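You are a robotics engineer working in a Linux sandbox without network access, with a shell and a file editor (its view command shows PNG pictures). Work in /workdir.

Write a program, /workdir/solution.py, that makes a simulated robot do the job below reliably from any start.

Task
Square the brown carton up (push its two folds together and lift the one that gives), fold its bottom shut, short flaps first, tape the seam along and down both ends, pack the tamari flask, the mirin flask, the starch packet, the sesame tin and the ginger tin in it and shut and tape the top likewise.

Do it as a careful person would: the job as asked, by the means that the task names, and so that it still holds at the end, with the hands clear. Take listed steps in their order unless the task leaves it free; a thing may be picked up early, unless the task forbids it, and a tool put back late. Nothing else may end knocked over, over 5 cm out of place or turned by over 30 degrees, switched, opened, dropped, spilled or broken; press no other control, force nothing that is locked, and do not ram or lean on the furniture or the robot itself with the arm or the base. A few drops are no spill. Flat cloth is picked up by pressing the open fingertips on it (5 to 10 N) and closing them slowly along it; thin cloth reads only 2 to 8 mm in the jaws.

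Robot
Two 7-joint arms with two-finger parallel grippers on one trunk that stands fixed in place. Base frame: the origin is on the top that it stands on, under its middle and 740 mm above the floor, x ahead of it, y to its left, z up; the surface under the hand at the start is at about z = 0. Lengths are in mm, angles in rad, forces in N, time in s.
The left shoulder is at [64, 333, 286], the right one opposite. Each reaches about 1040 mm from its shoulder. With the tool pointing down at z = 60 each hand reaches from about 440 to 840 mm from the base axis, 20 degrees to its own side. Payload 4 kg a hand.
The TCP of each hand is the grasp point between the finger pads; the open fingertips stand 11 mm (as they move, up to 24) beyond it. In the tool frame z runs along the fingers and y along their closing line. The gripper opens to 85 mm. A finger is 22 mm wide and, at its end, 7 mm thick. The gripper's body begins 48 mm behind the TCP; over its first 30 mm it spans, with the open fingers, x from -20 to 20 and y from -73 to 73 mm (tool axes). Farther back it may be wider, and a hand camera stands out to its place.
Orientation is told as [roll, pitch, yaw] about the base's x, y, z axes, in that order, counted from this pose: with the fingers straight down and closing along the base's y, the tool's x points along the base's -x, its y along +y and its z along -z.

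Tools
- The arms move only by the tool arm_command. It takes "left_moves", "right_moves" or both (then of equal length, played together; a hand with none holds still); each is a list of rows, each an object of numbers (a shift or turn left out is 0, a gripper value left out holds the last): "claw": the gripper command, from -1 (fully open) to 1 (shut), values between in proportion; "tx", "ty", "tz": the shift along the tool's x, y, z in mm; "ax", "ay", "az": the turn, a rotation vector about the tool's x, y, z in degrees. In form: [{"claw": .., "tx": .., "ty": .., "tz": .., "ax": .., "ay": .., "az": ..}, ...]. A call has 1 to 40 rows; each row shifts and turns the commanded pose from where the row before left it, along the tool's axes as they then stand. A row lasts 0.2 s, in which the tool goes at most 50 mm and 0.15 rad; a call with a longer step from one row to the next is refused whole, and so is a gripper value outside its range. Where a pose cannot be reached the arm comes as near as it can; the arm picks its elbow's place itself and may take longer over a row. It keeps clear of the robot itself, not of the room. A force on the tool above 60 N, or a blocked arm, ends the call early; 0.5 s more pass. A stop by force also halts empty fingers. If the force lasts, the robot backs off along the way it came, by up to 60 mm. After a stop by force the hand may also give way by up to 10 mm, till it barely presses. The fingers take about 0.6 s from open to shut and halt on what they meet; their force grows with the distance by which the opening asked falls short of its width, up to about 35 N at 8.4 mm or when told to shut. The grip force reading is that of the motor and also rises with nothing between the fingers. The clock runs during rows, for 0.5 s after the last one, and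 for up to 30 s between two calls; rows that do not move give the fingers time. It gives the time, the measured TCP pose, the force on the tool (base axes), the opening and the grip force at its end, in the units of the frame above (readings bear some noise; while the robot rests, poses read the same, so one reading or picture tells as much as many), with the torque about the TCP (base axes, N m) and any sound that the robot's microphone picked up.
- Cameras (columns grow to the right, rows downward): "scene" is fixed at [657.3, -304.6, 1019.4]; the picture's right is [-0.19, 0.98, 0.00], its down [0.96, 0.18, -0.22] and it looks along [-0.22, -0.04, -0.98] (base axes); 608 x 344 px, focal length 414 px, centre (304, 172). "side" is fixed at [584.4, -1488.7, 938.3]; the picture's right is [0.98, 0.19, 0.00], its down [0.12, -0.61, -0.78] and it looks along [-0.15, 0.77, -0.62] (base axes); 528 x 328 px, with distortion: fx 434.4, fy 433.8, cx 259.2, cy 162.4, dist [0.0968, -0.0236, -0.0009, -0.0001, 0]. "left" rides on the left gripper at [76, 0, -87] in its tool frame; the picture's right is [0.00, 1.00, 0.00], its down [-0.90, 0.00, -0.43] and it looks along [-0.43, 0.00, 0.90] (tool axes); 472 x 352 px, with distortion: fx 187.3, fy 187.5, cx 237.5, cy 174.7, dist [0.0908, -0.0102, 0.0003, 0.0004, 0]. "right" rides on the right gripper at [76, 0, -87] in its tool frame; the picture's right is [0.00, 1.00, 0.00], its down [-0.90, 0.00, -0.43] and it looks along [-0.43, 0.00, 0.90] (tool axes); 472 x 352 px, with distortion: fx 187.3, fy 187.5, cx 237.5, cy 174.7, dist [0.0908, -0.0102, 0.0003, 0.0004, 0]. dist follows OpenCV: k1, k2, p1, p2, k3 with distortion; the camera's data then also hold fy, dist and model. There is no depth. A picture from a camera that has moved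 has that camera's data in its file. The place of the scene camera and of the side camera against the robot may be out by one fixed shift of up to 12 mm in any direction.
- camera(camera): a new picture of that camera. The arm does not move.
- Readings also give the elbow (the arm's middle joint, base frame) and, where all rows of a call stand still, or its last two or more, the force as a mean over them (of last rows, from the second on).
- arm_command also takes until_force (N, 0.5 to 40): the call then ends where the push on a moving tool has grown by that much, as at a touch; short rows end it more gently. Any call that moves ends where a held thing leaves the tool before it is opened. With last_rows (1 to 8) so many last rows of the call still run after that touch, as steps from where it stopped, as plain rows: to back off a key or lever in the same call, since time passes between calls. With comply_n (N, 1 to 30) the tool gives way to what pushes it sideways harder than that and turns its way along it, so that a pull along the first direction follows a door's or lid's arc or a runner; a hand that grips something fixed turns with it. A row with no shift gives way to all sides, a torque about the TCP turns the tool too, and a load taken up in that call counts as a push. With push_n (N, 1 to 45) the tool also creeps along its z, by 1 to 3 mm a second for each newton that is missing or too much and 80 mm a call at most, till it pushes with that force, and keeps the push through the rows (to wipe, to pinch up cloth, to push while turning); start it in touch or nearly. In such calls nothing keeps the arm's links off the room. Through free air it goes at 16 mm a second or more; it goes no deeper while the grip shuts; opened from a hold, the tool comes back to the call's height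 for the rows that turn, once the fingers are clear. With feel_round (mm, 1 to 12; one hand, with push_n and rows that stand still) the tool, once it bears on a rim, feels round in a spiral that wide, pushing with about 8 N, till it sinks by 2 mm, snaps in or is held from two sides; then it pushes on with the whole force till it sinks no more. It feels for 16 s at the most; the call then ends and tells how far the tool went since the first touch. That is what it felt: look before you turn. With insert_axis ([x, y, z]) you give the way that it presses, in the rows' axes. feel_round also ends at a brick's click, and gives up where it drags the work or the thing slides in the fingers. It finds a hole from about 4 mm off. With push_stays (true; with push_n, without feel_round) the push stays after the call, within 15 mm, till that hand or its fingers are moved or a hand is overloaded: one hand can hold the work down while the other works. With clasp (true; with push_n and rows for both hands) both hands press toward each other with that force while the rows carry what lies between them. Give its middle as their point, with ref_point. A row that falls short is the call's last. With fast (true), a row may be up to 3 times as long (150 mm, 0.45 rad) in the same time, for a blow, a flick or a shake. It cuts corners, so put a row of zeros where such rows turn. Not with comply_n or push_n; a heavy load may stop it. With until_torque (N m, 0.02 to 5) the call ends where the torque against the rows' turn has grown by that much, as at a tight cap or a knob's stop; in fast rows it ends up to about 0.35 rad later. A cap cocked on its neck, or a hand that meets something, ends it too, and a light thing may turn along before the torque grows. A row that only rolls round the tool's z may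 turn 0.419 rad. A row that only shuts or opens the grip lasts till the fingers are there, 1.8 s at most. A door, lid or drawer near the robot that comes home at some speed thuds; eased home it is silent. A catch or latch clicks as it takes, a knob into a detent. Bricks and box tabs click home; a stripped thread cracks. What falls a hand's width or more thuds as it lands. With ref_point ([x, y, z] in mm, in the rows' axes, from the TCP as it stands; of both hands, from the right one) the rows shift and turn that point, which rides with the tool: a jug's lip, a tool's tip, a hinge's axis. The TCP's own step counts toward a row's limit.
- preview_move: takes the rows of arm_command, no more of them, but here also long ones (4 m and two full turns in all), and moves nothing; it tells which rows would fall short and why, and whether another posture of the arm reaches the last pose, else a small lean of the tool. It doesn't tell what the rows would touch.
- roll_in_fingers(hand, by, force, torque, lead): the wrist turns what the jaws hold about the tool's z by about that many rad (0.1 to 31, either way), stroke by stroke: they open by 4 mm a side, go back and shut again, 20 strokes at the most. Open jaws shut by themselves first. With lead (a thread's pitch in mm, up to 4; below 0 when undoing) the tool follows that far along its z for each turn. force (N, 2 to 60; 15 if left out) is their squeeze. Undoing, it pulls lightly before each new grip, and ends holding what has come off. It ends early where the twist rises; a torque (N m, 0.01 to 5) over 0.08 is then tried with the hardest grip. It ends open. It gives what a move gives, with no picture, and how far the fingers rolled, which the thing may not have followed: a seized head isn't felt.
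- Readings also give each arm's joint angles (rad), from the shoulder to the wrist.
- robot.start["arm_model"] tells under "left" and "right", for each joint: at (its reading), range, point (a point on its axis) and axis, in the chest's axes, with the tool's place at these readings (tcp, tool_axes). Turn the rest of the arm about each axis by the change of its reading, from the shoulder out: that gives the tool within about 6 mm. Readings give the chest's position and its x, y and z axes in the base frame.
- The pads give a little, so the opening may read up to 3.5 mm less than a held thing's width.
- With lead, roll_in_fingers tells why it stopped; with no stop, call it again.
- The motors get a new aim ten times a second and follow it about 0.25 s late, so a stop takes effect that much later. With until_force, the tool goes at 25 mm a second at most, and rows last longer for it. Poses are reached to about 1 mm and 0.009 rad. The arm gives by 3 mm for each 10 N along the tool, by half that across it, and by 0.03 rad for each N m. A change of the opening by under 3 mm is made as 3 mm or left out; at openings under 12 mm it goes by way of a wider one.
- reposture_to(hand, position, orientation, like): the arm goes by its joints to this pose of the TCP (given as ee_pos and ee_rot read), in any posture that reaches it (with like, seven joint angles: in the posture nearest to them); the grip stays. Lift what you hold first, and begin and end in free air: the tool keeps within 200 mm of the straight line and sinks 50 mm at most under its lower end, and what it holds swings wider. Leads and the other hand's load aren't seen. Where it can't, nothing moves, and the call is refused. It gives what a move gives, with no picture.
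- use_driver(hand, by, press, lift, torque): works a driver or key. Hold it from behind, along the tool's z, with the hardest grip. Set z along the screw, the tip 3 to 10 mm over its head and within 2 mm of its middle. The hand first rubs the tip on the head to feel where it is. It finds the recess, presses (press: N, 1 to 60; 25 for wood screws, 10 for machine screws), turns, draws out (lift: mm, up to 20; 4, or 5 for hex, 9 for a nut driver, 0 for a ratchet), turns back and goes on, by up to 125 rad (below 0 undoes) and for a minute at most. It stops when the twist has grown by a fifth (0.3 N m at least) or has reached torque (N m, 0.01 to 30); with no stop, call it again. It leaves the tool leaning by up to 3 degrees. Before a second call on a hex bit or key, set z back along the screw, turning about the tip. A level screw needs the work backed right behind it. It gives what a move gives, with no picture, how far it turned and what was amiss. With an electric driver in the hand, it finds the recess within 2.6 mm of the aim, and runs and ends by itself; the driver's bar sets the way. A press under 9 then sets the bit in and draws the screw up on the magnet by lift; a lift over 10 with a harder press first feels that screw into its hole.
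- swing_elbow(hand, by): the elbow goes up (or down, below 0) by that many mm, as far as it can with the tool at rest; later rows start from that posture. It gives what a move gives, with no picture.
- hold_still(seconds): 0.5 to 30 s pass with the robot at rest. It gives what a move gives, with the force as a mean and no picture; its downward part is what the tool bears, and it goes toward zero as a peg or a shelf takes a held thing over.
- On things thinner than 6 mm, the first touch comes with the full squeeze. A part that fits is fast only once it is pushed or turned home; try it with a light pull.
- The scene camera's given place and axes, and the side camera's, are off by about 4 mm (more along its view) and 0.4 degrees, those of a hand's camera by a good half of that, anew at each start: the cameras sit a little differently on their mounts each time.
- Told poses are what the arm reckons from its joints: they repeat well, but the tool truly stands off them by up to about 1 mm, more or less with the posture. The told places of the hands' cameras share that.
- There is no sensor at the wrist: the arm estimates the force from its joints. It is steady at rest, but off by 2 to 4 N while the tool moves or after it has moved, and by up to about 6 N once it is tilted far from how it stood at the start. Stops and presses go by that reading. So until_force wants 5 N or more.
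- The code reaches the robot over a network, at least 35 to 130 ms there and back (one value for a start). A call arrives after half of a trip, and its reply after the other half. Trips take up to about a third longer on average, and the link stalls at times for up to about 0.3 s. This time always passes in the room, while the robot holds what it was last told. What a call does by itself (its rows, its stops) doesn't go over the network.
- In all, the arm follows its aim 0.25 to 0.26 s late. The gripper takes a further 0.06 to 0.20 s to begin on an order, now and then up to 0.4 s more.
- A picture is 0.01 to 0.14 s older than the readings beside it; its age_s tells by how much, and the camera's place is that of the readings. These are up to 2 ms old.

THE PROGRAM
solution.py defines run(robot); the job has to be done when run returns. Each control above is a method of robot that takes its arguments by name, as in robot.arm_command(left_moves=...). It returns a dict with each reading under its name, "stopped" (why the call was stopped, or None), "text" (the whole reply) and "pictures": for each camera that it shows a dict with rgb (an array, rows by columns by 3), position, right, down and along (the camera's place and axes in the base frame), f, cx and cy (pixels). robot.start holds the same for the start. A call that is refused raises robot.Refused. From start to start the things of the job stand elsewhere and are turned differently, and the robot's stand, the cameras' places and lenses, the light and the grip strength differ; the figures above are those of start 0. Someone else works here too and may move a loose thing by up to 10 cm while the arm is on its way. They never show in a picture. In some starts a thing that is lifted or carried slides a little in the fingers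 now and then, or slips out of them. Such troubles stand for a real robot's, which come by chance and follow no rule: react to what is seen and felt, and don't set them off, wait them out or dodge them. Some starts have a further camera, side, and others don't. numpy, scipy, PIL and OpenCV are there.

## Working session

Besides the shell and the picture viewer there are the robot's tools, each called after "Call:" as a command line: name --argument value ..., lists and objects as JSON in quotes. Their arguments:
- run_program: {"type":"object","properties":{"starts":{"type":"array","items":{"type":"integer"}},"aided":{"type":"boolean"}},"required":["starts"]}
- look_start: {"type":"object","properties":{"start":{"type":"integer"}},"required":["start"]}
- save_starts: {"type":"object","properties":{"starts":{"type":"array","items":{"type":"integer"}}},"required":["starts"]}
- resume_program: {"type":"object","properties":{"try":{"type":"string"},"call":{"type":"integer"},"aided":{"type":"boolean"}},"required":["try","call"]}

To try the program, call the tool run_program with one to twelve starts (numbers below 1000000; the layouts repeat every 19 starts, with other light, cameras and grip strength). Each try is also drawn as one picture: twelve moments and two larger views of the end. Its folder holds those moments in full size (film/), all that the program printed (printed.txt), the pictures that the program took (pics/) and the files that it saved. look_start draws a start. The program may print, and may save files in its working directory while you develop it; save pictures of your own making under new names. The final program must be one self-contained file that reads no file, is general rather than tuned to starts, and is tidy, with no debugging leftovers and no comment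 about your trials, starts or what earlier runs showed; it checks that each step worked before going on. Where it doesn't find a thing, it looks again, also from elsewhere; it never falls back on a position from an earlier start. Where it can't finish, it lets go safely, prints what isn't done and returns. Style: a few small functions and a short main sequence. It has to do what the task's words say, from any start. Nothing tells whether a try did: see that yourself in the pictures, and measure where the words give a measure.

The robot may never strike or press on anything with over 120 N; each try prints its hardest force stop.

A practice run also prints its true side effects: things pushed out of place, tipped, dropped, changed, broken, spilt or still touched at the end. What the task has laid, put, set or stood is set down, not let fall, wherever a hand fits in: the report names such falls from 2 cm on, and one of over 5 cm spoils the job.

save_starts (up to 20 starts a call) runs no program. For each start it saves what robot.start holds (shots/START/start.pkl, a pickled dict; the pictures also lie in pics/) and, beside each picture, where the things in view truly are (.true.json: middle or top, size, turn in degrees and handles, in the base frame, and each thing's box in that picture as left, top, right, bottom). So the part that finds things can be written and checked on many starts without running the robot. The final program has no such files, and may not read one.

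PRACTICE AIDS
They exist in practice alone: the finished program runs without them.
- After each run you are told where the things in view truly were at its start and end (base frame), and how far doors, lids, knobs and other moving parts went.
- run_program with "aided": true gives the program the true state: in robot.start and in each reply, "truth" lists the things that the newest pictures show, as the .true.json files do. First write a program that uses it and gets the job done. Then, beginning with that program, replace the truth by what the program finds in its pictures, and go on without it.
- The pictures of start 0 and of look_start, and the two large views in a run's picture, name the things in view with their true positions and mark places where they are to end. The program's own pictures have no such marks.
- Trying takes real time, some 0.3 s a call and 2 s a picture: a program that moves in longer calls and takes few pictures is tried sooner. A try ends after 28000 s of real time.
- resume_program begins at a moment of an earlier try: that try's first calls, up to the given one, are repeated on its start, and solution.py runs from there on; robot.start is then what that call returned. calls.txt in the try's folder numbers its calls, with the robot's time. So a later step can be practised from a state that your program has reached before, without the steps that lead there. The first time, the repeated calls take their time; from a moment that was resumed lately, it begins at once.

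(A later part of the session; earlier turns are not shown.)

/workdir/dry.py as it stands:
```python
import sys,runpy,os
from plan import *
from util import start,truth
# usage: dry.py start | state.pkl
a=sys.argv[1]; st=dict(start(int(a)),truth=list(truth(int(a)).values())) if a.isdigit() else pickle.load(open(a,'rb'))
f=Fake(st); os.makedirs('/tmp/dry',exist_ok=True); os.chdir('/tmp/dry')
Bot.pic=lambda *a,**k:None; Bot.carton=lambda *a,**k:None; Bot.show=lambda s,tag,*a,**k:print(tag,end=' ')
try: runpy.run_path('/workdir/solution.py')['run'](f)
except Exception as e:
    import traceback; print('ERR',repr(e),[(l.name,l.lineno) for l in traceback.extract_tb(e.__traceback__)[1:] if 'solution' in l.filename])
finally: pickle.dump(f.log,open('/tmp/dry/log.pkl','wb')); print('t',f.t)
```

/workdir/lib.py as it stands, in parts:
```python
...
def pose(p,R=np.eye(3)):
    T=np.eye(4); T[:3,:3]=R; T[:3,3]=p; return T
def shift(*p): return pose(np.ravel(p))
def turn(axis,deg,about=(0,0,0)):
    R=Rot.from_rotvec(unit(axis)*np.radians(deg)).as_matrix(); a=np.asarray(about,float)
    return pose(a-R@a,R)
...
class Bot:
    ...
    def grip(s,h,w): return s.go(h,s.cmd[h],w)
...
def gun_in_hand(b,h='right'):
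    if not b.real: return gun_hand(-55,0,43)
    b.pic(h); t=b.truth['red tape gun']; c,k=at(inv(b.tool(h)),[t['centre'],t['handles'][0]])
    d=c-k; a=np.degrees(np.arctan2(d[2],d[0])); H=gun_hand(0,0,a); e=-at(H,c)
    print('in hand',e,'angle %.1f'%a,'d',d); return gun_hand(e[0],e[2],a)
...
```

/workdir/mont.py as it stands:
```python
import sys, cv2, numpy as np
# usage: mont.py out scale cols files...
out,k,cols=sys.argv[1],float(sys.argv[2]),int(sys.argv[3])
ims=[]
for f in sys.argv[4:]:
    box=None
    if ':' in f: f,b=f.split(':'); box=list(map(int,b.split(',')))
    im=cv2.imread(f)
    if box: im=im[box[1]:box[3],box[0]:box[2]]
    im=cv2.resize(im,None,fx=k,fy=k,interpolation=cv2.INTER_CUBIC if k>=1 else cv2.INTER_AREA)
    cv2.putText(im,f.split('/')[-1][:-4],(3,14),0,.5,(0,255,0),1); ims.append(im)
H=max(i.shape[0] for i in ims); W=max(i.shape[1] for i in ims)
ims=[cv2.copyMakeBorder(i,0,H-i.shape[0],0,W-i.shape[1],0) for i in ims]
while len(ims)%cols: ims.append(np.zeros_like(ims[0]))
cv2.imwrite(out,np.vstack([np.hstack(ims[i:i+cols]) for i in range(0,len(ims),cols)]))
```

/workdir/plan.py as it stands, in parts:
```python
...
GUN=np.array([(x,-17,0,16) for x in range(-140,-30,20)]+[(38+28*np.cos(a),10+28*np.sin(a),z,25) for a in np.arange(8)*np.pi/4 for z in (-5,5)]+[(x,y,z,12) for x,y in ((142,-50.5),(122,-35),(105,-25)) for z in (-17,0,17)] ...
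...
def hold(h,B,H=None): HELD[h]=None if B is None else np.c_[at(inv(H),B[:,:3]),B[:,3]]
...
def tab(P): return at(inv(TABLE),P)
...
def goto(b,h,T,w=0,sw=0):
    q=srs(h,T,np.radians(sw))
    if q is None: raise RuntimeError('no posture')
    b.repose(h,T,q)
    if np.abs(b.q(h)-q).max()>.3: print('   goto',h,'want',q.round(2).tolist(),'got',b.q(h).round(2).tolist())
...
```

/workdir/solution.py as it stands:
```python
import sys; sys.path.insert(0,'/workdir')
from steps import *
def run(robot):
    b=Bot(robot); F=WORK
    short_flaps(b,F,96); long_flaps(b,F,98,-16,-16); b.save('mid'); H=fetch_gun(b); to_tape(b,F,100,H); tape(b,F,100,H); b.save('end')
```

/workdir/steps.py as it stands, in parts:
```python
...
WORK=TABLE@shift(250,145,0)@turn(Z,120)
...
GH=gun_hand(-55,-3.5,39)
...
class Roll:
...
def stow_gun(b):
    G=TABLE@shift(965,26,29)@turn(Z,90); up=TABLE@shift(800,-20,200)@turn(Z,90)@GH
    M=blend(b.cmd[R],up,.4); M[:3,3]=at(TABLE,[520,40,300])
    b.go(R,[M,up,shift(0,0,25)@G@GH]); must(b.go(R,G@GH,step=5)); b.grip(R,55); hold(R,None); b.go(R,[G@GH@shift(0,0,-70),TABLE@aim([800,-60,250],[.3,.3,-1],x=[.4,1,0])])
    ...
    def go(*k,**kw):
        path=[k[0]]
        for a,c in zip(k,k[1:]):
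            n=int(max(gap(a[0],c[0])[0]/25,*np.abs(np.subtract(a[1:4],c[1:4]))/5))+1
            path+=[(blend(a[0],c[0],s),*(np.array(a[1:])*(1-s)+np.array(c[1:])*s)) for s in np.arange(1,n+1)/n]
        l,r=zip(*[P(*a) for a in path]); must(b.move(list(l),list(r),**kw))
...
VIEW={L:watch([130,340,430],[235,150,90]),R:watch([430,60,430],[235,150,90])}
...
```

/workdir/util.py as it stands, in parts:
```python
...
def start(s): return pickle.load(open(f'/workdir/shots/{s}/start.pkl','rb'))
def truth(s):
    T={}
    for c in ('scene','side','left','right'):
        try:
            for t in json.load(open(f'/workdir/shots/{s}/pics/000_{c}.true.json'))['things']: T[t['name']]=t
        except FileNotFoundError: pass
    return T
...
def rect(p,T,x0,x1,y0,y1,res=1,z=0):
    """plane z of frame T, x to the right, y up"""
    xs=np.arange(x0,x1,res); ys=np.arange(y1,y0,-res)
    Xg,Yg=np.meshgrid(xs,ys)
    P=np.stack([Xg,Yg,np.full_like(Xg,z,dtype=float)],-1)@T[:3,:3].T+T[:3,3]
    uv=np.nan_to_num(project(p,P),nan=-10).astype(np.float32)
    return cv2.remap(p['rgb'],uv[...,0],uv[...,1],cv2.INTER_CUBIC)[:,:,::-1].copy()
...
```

View /workdir/runs/052_start3/film.png

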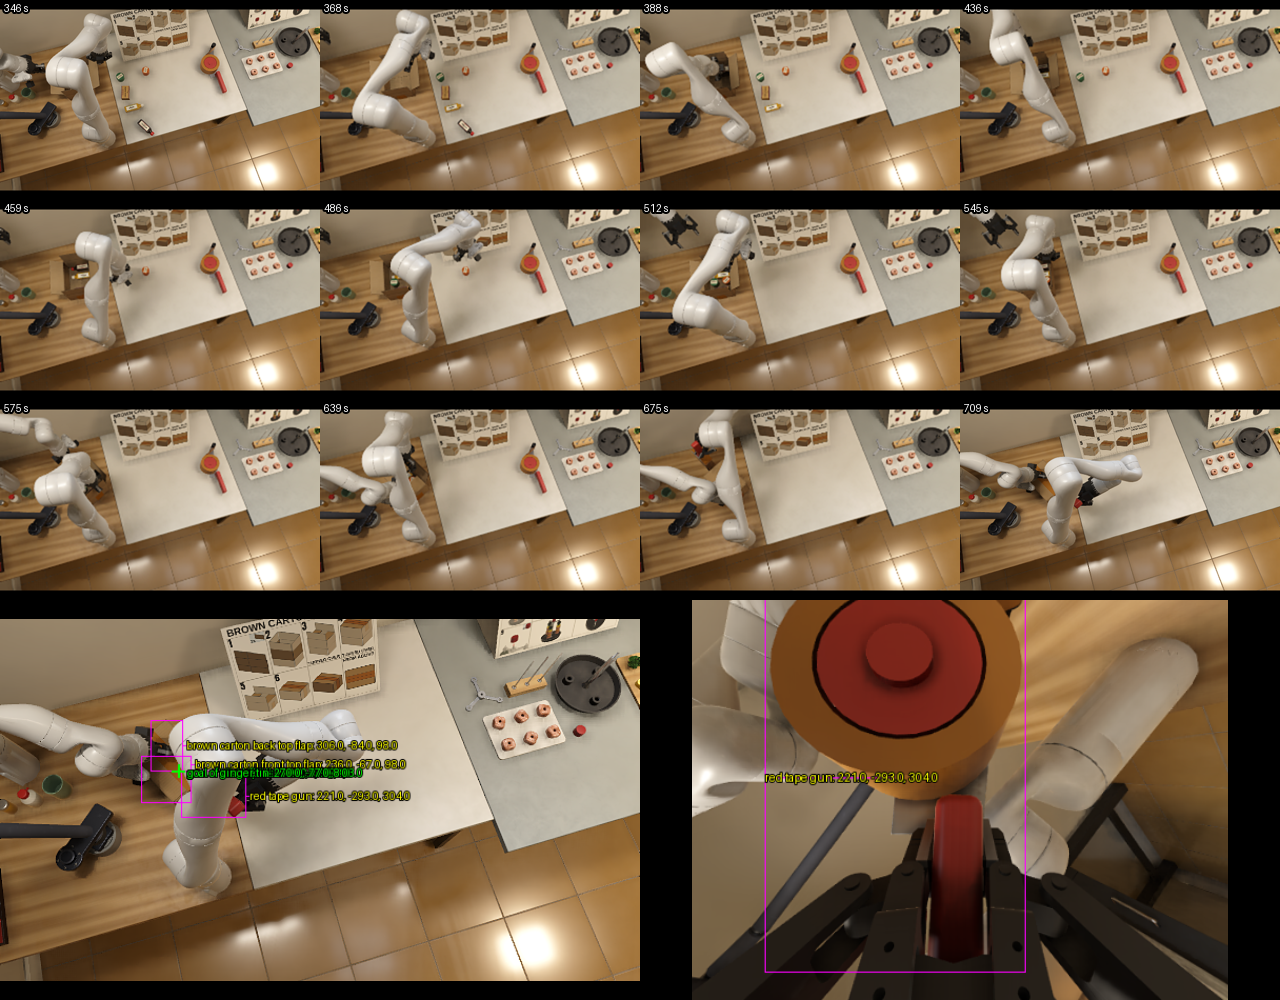

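View /workdir/v/m.png

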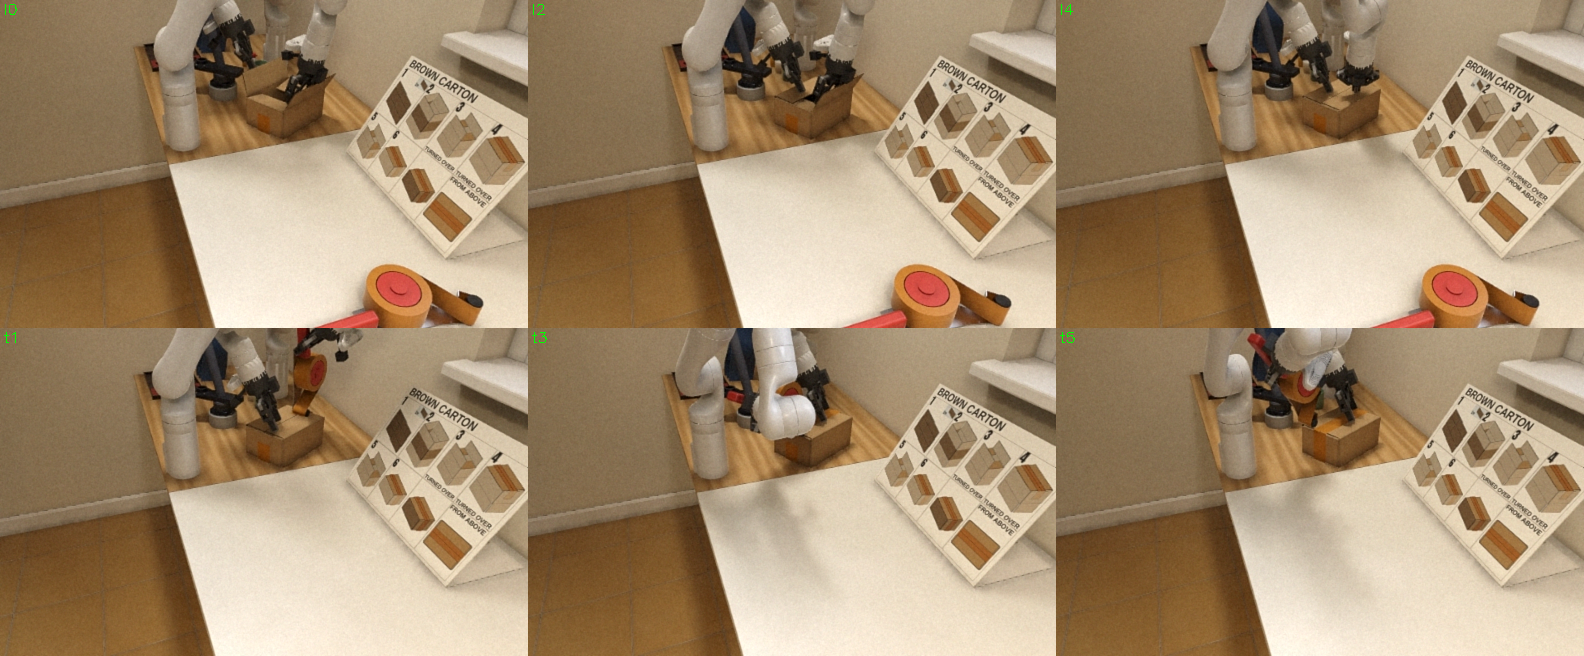

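```bash
cd /workdir; cat runs/046_start3/solution.py; cut -c1-170 runs/046_start3/printed.txt; cat runs/048_start3/solution.py; cut -c1-170 runs/048_start3/printed.txt
```

```text
import sys; sys.path.insert(0,'/workdir')
from steps import *
def run(robot):
    b=Bot(robot); F=WORK@shift(-36,9,0)@turn(Z,3); H=GH; hold(R,GUN,H); top=169
    b.cmd[L]=shift(0,0,-5)@b.cmd[L]; g=Roll(b,F,top,H,(135,30,85))
    g((135,30,85),(135,-65,85),step=30); g((100,-65,85),wait=3); g.say()
    g((100,-5,85),(98,4,85),(60,4,80)); g.say()
    OL=tilt(300,25,-1)
    b.go(L,[shift(0,0,30)@b.cmd[L],touch(F,OL,[40,115,top+60],w=85)],85); g.say('free')
    for x in (0,-50,-90): g((x,4-(60-x)*.04,80-(60-x)*.33)); g.say()
    b.go(L,[touch(F,OL,[45,0,top+60],w=85)]); b.pic(L,'l1'); b.go(L,touch(F,OL,[45,0,top-6],w=85),step=8,wait=2); g.say('hold'); b.save('end')
    for x,z in ((-105,-2),(-112,-4),(-117,-8),(-117,-16),(-115,-24),(-115,-34),(-115,-44),(-115,-54),(-115,-64)): g((x,z,30),step=3); g.say()
    st(b,'down',F)
    g((-180,-64,30)); g.say(); st(b,'off',F)
    cmd[100. -65.  85.] roller[107.9   1.  -65. ] F[ 5.1 -1.9 -2.5] My-1.03 w22.4 L[-2.8  0.   8.8]
       heard: rip, rip, rip, rip
    cmd[60.  4. 80.] roller[60.   1.1  8.1] F[ 0.  -2.5  4.9] My-0.25 w22.0 L[-2.5  0.4  8.3]
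   free cmd[60.  4. 80.] roller[59.7  1.8  8.2] F[-0.1 -2.1  4.7] My-0.25 w22.0 L[ 0.6 -0.7  0. ]
       heard: rip, rip
    cmd[ 0.   1.6 60.2] roller[2.8 2.2 7.6] F[ 1.1 -1.   6.2] My-0.63 w22.0 L[ 0.5 -0.7  0.1]
       heard: rip, rip
    cmd[-50.   -0.4  43.7] roller[-46.6   2.6   6.8] F[-2.  -0.7  5.3] My-1.03 w22.4 L[ 0.5 -0.7  0. ]
       heard: rip, rip
    cmd[-90.   -2.   30.5] roller[-88.    2.7   6.3] F[-1.5 -2.3  5.1] My-1.05 w22.4 L[ 0.5 -0.7  0.1]
   hold cmd[-90.   -2.   30.5] roller[-87.9   2.8   6.3] F[-1.5 -2.2  5. ] My-1.04 w22.4 L[ 0.7  0.2 12.4]
    cmd[-105.   -2.   30.] roller[-103.6    2.4    5.8] F[-1.2 -0.6  4.9] My-1.18 w22.4 L[ 0.7  0.4 12.4]
    cmd[-112.   -4.   30.] roller[-115.     1.9   -0.6] F[-6.3 -0.2  3.9] My-0.45 w22.0 L[ 0.8  0.4 12.2]
    cmd[-117.   -8.   30.] roller[-119.3    1.9   -7. ] F[-1.3 -1.  -3.5] My0.11 w22.0 L[ 0.9  0.5 12.7]
    cmd[-117.  -16.   30.] roller[-119.3    2.4  -14.6] F[-1.6  0.3 -4. ] My0.15 w22.0 L[ 0.7  0.5 12.4]
    cmd[-115.  -24.   30.] roller[-118.5    1.4  -23.6] F[-3.7 -0.4 -3.1] My0.28 w22.0 L[ 0.9  0.3 12.4]
    cmd[-115.  -34.   30.] roller[-118.3    1.4  -33. ] F[-1.3 -0.7 -3.8] My0.26 w22.0 L[ 0.7  0.4 12.3]
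    cmd[-115.  -44.   30.] roller[-118.6    1.8  -43.9] F[-2.7 -2.2 -3.7] My0.32 w22.0 L[ 0.8  0.5 12.3]
    cmd[-115.  -54.   30.] roller[-118.3    1.7  -53.2] F[-2.1 -2.4 -2.2] My0.28 w22.0 L[ 0.7  0.5 12.4]
    cmd[-115.  -64.   30.] roller[-118.2    1.8  -63.5] F[-0.2 -2.2 -2.3] My0.16 w22.0 L[ 0.7  0.4 12.3]
[208] down: L p[ 43.2   4.5 182.3] e6.1/0.1 F[ 0.7  0.4 12.3] w85.6 R p[-271.3    4.8  233.9] e3.1/0.4 F[-0.2 -2.2 -2.3] w22.0
   carton [ -3.2  71.2 119. ] [200.0, 96.0, 4.0] yaw -102.0 tilt 90  bbf=90 btf=1 bw=92 fbf=90 ftf=0 lbf=90 lw=88 rw=88
    cmd[-180.  -64.   30.] roller[-182.1    1.1  -63.1] F[ 0.2 -1.4 -2.9] My0.25 w22.0 L[ 0.7  0.2 12.4]
[211] off: L p[ 43.2   4.5 182.3] e6.1/0.1 F[ 0.7  0.2 12.4] w85.6 R p[-335.4    4.6  234.1] e2.4/0.3 F[ 0.2 -1.4 -2.9] w22.0
   carton [ -3.2  71.2 119. ] [200.0, 96.0, 4.0] yaw -102.0 tilt 90  bbf=90 bw=92 fbf=90 ftf=0 lbf=90 lw=88 rbf=90 rw=88
import sys; sys.path.insert(0,'/workdir')
from steps import *
def run(robot):
    b=Bot(robot); F=WORK@shift(-36,9,0)@turn(Z,3); H=GH; hold(R,GUN,H); top=169
    g=Roll(b,F,top,H,(-90,-2,30.5))
    if b.real: b.cmd[R]=gun_at(F,-90,top-2,30.5)@H
    g((-105,-2,30),(-112,-3,30),(-117,-8,30),(-117,-16,30),step=3); g.say()
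    ax=[float(v) for v in F[:3,0]@b.cmd[R][:3,:3]]
    b.go(R,b.cmd[R],wait=6,push_n=7,insert_axis=ax); g.say('push')
    if b.real: print(b.r['text'][-300:])
    b.go(R,shift(0,0,-22)@b.cmd[R],step=4,push_n=7,insert_axis=ax); g.say('push')
    b.go(R,shift(0,0,-22)@b.cmd[R],step=4,push_n=7,insert_axis=ax); g.say('push')
    st(b,'down',F); x,_,z=at(inv(F)@b.tool(R)@inv(H),ROLLER); z-=top; g.now=np.array([x,z,30])
    for a in (38,44,48,52,56,60): g((x,z,a)); g.say()
    st(b,'cut',F)
    g((-170,-64,50)); g.say(); g((-170,60,50),step=20); st(b,'off',F); b.save('end')
    cmd[-117.  -16.   30.] roller[-119.9    2.1  -15.2] F[-2.6  0.2 -2.4] My0.12 w22.0 L[ 0.8  0.4 12.4]
   push cmd[-117.  -16.   30.] roller[-118.1    1.5  -15.8] F[-5.6 -0.5 -1.2] My0.42 w22.0 L[ 0.9  0.3 12.3]
right_grip_force: 23.1
right_joint angles: [-1.279, 0.888, -1.04, 1.88, -0.033, 1.794, 0.326]
right_elbow: [145.1, -641.9, 556.0]
right joints allow a turn about the tool's z of: [4.887, -4.712]
chest position: [0.1, -0.1, 285.9]
chest axes: [[1.0, 0.0, 0.0001], [0.0, 1.0, 0.0], [-0.0001, 0.0, 1.0]]
       heard: rip
   push cmd[-117.  -16.   30.] roller[-117.4    0.8  -39.1] F[-6.7 -1.4 -1.6] My0.55 w22.0 L[ 0.9  0.4 12.3]
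       heard: rip
   push cmd[-117.  -16.   30.] roller[-117.1    2.   -61.2] F[-6.6 -1.4 -1.3] My0.57 w22.0 L[ 0.8  0.5 12.2]
[205] down: L p[ 43.4   4.6 182.4] e0.1/0.1 F[ 0.8  0.5 12.2] w85.6 R p[-268.3    5.   238.5] e0.0/0.0 F[-6.6 -1.4 -1.3] w22.0
   carton [ -3.2  71.2 119. ] [200.0, 96.0, 4.0] yaw -102.0 tilt 90  bbf=90 bw=92 fbf=90 ftf=0 lbf=90 lw=88 rbf=90 rw=88
    cmd[-117.1  -61.2   38. ] roller[-117.     0.8  -61.4] F[-5.4 -1.  -2.8] My0.78 w22.4 L[ 0.8  0.4 12.4]
    cmd[-117.1  -61.2   44. ] roller[-117.     0.4  -61.4] F[-3.7 -1.5 -2.1] My0.76 w22.4 L[ 0.8  0.5 12.5]
    cmd[-117.1  -61.2   48. ] roller[-117.2    0.1  -60.6] F[-4.9  0.4 -2.8] My0.59 w22.4 L[ 0.8  0.5 12.4]
       heard: snap
    cmd[-117.1  -61.2   52. ] roller[-118.6    0.5  -60.3] F[-7.6 -0.7 -2.1] My0.81 w22.4 L[ 0.8  0.6 12.4]
    cmd[-117.1  -61.2   56. ] roller[-120.9    0.5  -59.1] F[-10.   -1.    1.3] My0.94 w22.4 L[ 1.1  0.6 12.5]
    cmd[-117.1  -61.2   60. ] roller[-123.6    2.1  -57.9] F[-13.4  -1.1   5.4] My1.01 w22.4 L[ 2.3  1.2 12.7]
[213] cut: L p[ 43.9   4.6 182.2] e0.6/0.1 F[ 2.3  1.2 12.7] w85.6 R p[-190.     4.2  299.6] e5.6/1.0 F[-13.4  -1.1   5.4] w22.4
   carton [ -2.2  71.4 119. ] [200.0, 96.0, 4.0] yaw -102.0 tilt 90  bbf=90 bw=92 fbf=90 ftf=0 lbf=90 lw=88 rbf=90 rw=88
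    cmd[-170.  -64.   50.] roller[-166.6   -0.9  -62.5] F[-0.2  0.2 -3.6] My0.13 w22.4 L[ 2.2  1.1 12.8]
[218] off: L p[ 43.8   4.6 182.2] e0.5/0.2 F[ 2.1  0.8 12.6] w85.6 R p[-271.7    3.1  401.9] e1.0/1.0 F[-1.5 -2.  -3.6] w22.4
   carton [ -2.2  71.4 119. ] [200.0, 96.0, 4.0] yaw -102.0 tilt 90  bbf=90 bw=92 fbf=90 ftf=0 lbf=90 lw=88 rbf=90 rw=88
```

```bash
cd /workdir; cat >> steps.py <<'E'
def inspect(b,F,top,tag=''):
    w=lambda e,t:F@aim(e,np.subtract(t,e),y=Z)@turn(X,-15)@inv(CAM)
    goto(b,L,w([215,40,top+110],[100,0,top-30]),85,sw=15); b.pic(L,'far'+tag); b.go(L,shift(0,0,150)@b.cmd[L]); goto(b,L,VIEW[L],85)
    goto(b,R,w([-205,-80,top+130],[-100,0,top-30]),85); b.pic(R,'near'+tag); b.pic(L,'top'+tag)
E
cat > solution.py <<'E'
import sys; sys.path.insert(0,'/workdir')
from steps import *
def run(robot):
    b=Bot(robot); F=WORK@shift(-4,8,0); hold(R,GUN,GH)
    stow_gun(b); b.go(L,shift(0,0,150)@b.cmd[L],85); b.grip(R,85); inspect(b,F,100)
E
python dry.py runs/052_start3/end.state 2>&1 | grep -v -e Warn -e q0= -e roller | cut -c1-200; tail -1 runs/052_start3/calls.txt
```

```text
   ! 0 r.joint 12 [-0.36, 0.37, 0.15, 1.81, -0.28, 1.92, 0.73]; r.leaflet 14; r.table 24
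   ! 1 r.leaflet 20; r.table -1
   ! 2 r.leaflet 20; r.table -1
   ! 6 l.joint 18 [1.3, 0.26, 0.9, 2.35, -1.19, 0.72, -1.12]
   ! 7 l.joint 24 [1.4, 0.14, 0.95, 2.29, -0.95, 0.71, -1.39]
   ! 9 r.joint 20 [-0.02, 0.12, 0.0, 2.33, -0.56, 0.98, -0.78]
t 23.9
318 709.1 s camera
```

Call:
resume_program --try "052_start3" --call 318 --aided true

```text
start 3: the program ran to its end; ended at 744 s after 13 calls; force stops 0; side effects: none; picture: runs/053_start3/film.png
truly, at the start (base frame, mm): brown carton middle [422.0, -502.0, 2.0], turned -53.0 degrees; tamari flask middle [211.0, -491.0, 17.0], turned -105.0 degrees; brown carton inside top [389.0, -527.0, 74.0], turned -53.0 degrees; mirin flask middle [281.0, -375.0, 17.0], turned -45.0 degrees; starch packet middle [331.0, -287.0, 18.0], turned 30.0 degrees; sesame tin middle [398.0, -211.0, 19.0], turned -22.0 degrees; ginger tin middle [503.0, -323.0, 20.0], turned -163.0 degrees; brown carton left wall middle [404.0, -478.0, 8.0], turned to 2.0 degrees (shut 90.0, open 0.0); brown carton left bottom flap middle [340.0, -526.0, 8.0], turned to 0.0 degrees (shut 90.0, open 0.0); brown carton left top flap middle [468.0, -430.0, 8.0], turned to 0.0 degrees (shut 90.0, open 0.0); brown carton front bottom flap middle [355.0, -552.0, 2.0], turned to 0.0 degrees (shut 90.0, open 0.0); brown carton front top flap middle [490.0, -452.0, 2.0], turned to 0.0 degrees (shut 90.0, open 0.0); brown carton back wall middle [506.0, -614.0, 11.0], turned to 178.0 degrees (shut 90.0, open 0.0); brown carton back bottom flap middle [439.0, -664.0, 11.0], turned to 0.0 degrees (shut 90.0, open 0.0); brown carton back top flap middle [573.0, -564.0, 11.0], turned to 0.0 degrees (shut 90.0, open 0.0); brown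 carton right wall middle [524.0, -639.0, 4.0], turned to 2.0 degrees (shut 90.0, open 0.0)
truly, at the end (base frame, mm): brown carton middle [201.0, -57.0, 50.0], turned 74.0 degrees; brown carton left top flap middle [251.0, -138.0, 94.0], turned to 90.0 degrees (shut 90.0, open 0.0); brown carton left wall middle [242.0, -173.0, 50.0], turned to 88.4 degrees (shut 90.0, open 0.0); brown carton back top flap middle [306.0, -84.0, 98.0], turned to 90.3 degrees (shut 90.0, open 0.0); brown carton front top flap middle [236.0, -67.0, 98.0], turned to 90.3 degrees (shut 90.0, open 0.0); brown carton back wall middle [340.0, -94.0, 50.0], turned to 91.6 degrees (shut 90.0, open 0.0); brown carton right top flap middle [290.0, -12.0, 94.0], turned to 90.0 degrees (shut 90.0, open 0.0); brown carton back bottom flap middle [306.0, -84.0, 2.0], turned to 90.0 degrees (shut 90.0, open 0.0); brown carton right wall middle [300.0, 23.0, 50.0], turned to 88.4 degrees (shut 90.0, open 0.0)
truly, parts that move: brown carton left wall turns from 90 (shut) to 0 (open) degrees: 2 at the start, 2 to 88.4 on the way, 88.4 at the end; brown carton left bottom flap turns from 90 (shut) to 0 (open) degrees: 0 at the start, 0 to 89.7 on the way, 89.7 at the end; brown carton left top flap turns from 90 (shut) to 0 (open) degrees: 0 at the start, 0 to 127.4 on the way, 90 at the end; brown carton front bottom flap turns from 90 (shut) to 0 (open) degrees: 0 at the start, 0 to 90 on the way, 90 at the end; brown carton front top flap turns from 90 (shut) to 0 (open) degrees: 0 at the start, -15 to 90.8 on the way, 90.3 at the end; brown carton back wall turns from 90 (shut) to 0 (open) degrees: 178 at the start, 91.6 to 178 on the way, 91.6 at the end; brown carton back bottom flap turns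 from 90 (shut) to 0 (open) degrees: 0 at the start, 0 to 90 on the way, 90 at the end; brown carton back top flap turns from 90 (shut) to 0 (open) degrees: 0 at the start, -47.6 to 90.3 on the way, 90.3 at the end
```

```bash
cd /workdir; python mont.py v/m.png 1.2 3 runs/053_start3/{far,near,top}.png
```

```text
(no output)
```

View /workdir/v/m.png

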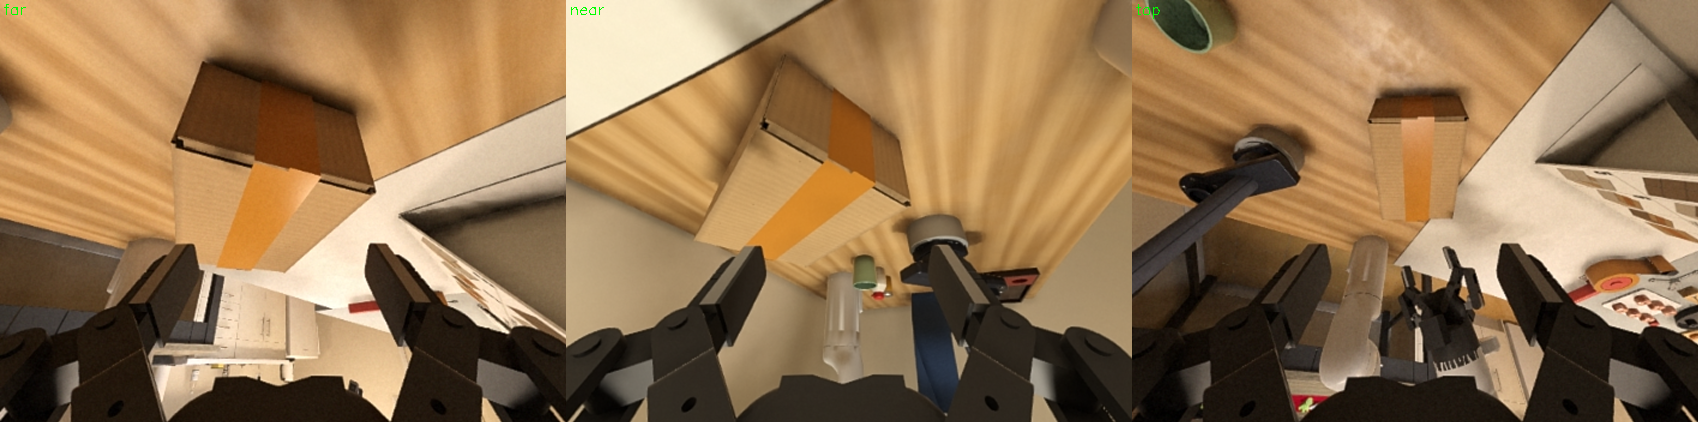

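```bash
cd /workdir; for r in 049 050 051 052 053; do d=runs/${r}_start3; echo $r $(stat -c %y $d/start.state | cut -c12-19) $(stat -c %y $d/film.png | cut -c12-19) $(grep -c camera $d/calls.txt) $(wc -l < $d/calls.txt); done; cat > t4.py <<'E'
from steps import *
from util import *
ims=[]
for s in range(19):
    t=truth(s); g=t.get('red tape gun'); c=t['brown carton inside']; C=pose([*c['top'][:2],0])@turn(Z,c['yaw'])@shift(70,42,0)
    print(s,tab(C[:3,3])[:2],(c['yaw']+45+180)%360-180,None if g is None else (tab(g['centre']),g['yaw']+45),list(start(s)['pictures']))
    p=start(s)['pictures']['scene']
    im=rect(p,TABLE,300,1300,-320,400,3.2); cv2.putText(im,str(s),(5,20),0,.6,(0,0,255),2); ims.append(im)
ims.append(ims[0]*0)
cv2.imwrite('v/m.png',np.vstack([np.hstack(ims[i:i+5]) for i in range(0,20,5)]))
E
python t4.py
```

```text
049 18:44:22 00:00:00 37 135
050 18:52:49 00:00:00 59 273
051 19:03:50 00:00:00 59 264
052 19:16:56 00:00:00 75 318
053 19:26:40 00:00:00 78 331
0 [774.4  19.5] -12.0 None ['scene', 'right', 'left', 'side']
1 [781.5 -91.9] 15.0 (array([1009.7,  -18.4,   29. ]), 90.0) ['scene', 'right', 'left', 'side']
2 [ 899.9 -149.8] 4.0 None ['scene', 'right', 'left', 'side']
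3 [722.9 -65.7] -8.0 None ['scene', 'right', 'left', 'side']
4 [ 775.2 -104. ] -28.0 None ['scene', 'right', 'left', 'side']
5 [775.  -84.6] 0.0 None ['scene', 'right', 'left', 'side']
6 [733.    9.8] 86.0 None ['scene', 'right', 'left', 'side']
7 [775.  -84.6] 0.0 None ['scene', 'right', 'left', 'side']
8 [ 899.6 -103.9] 15.0 None ['scene', 'right', 'left', 'side']
9 [706.6  30. ] 6.0 None ['scene', 'right', 'left', 'side']
10 [906.  -96.6] 19.0 None ['scene', 'right', 'left', 'side']
11 [874.7 -83.9] 0.0 None ['scene', 'right', 'left', 'side']
12 [ 817.6 -119.2] 6.0 None ['scene', 'right', 'left', 'side']
13 [793.2 -95.7] 8.0 None ['scene', 'right', 'left', 'side']
14 [775.  -84.6] 0.0 (array([1049.3,  -45.3,   29. ]), 90.0) ['scene', 'right', 'left', 'side']
15 [884.5 -47.9] 11.0 None ['scene', 'right', 'left', 'side']
16 [ 793.7 -123.3] -14.0 None ['scene', 'right', 'left', 'side']
17 [823.8 -79.8] -3.0 None ['scene', 'right', 'left', 'side']
18 [ 811.4 -126.7] -7.0 None ['scene', 'right', 'left', 'side']
```

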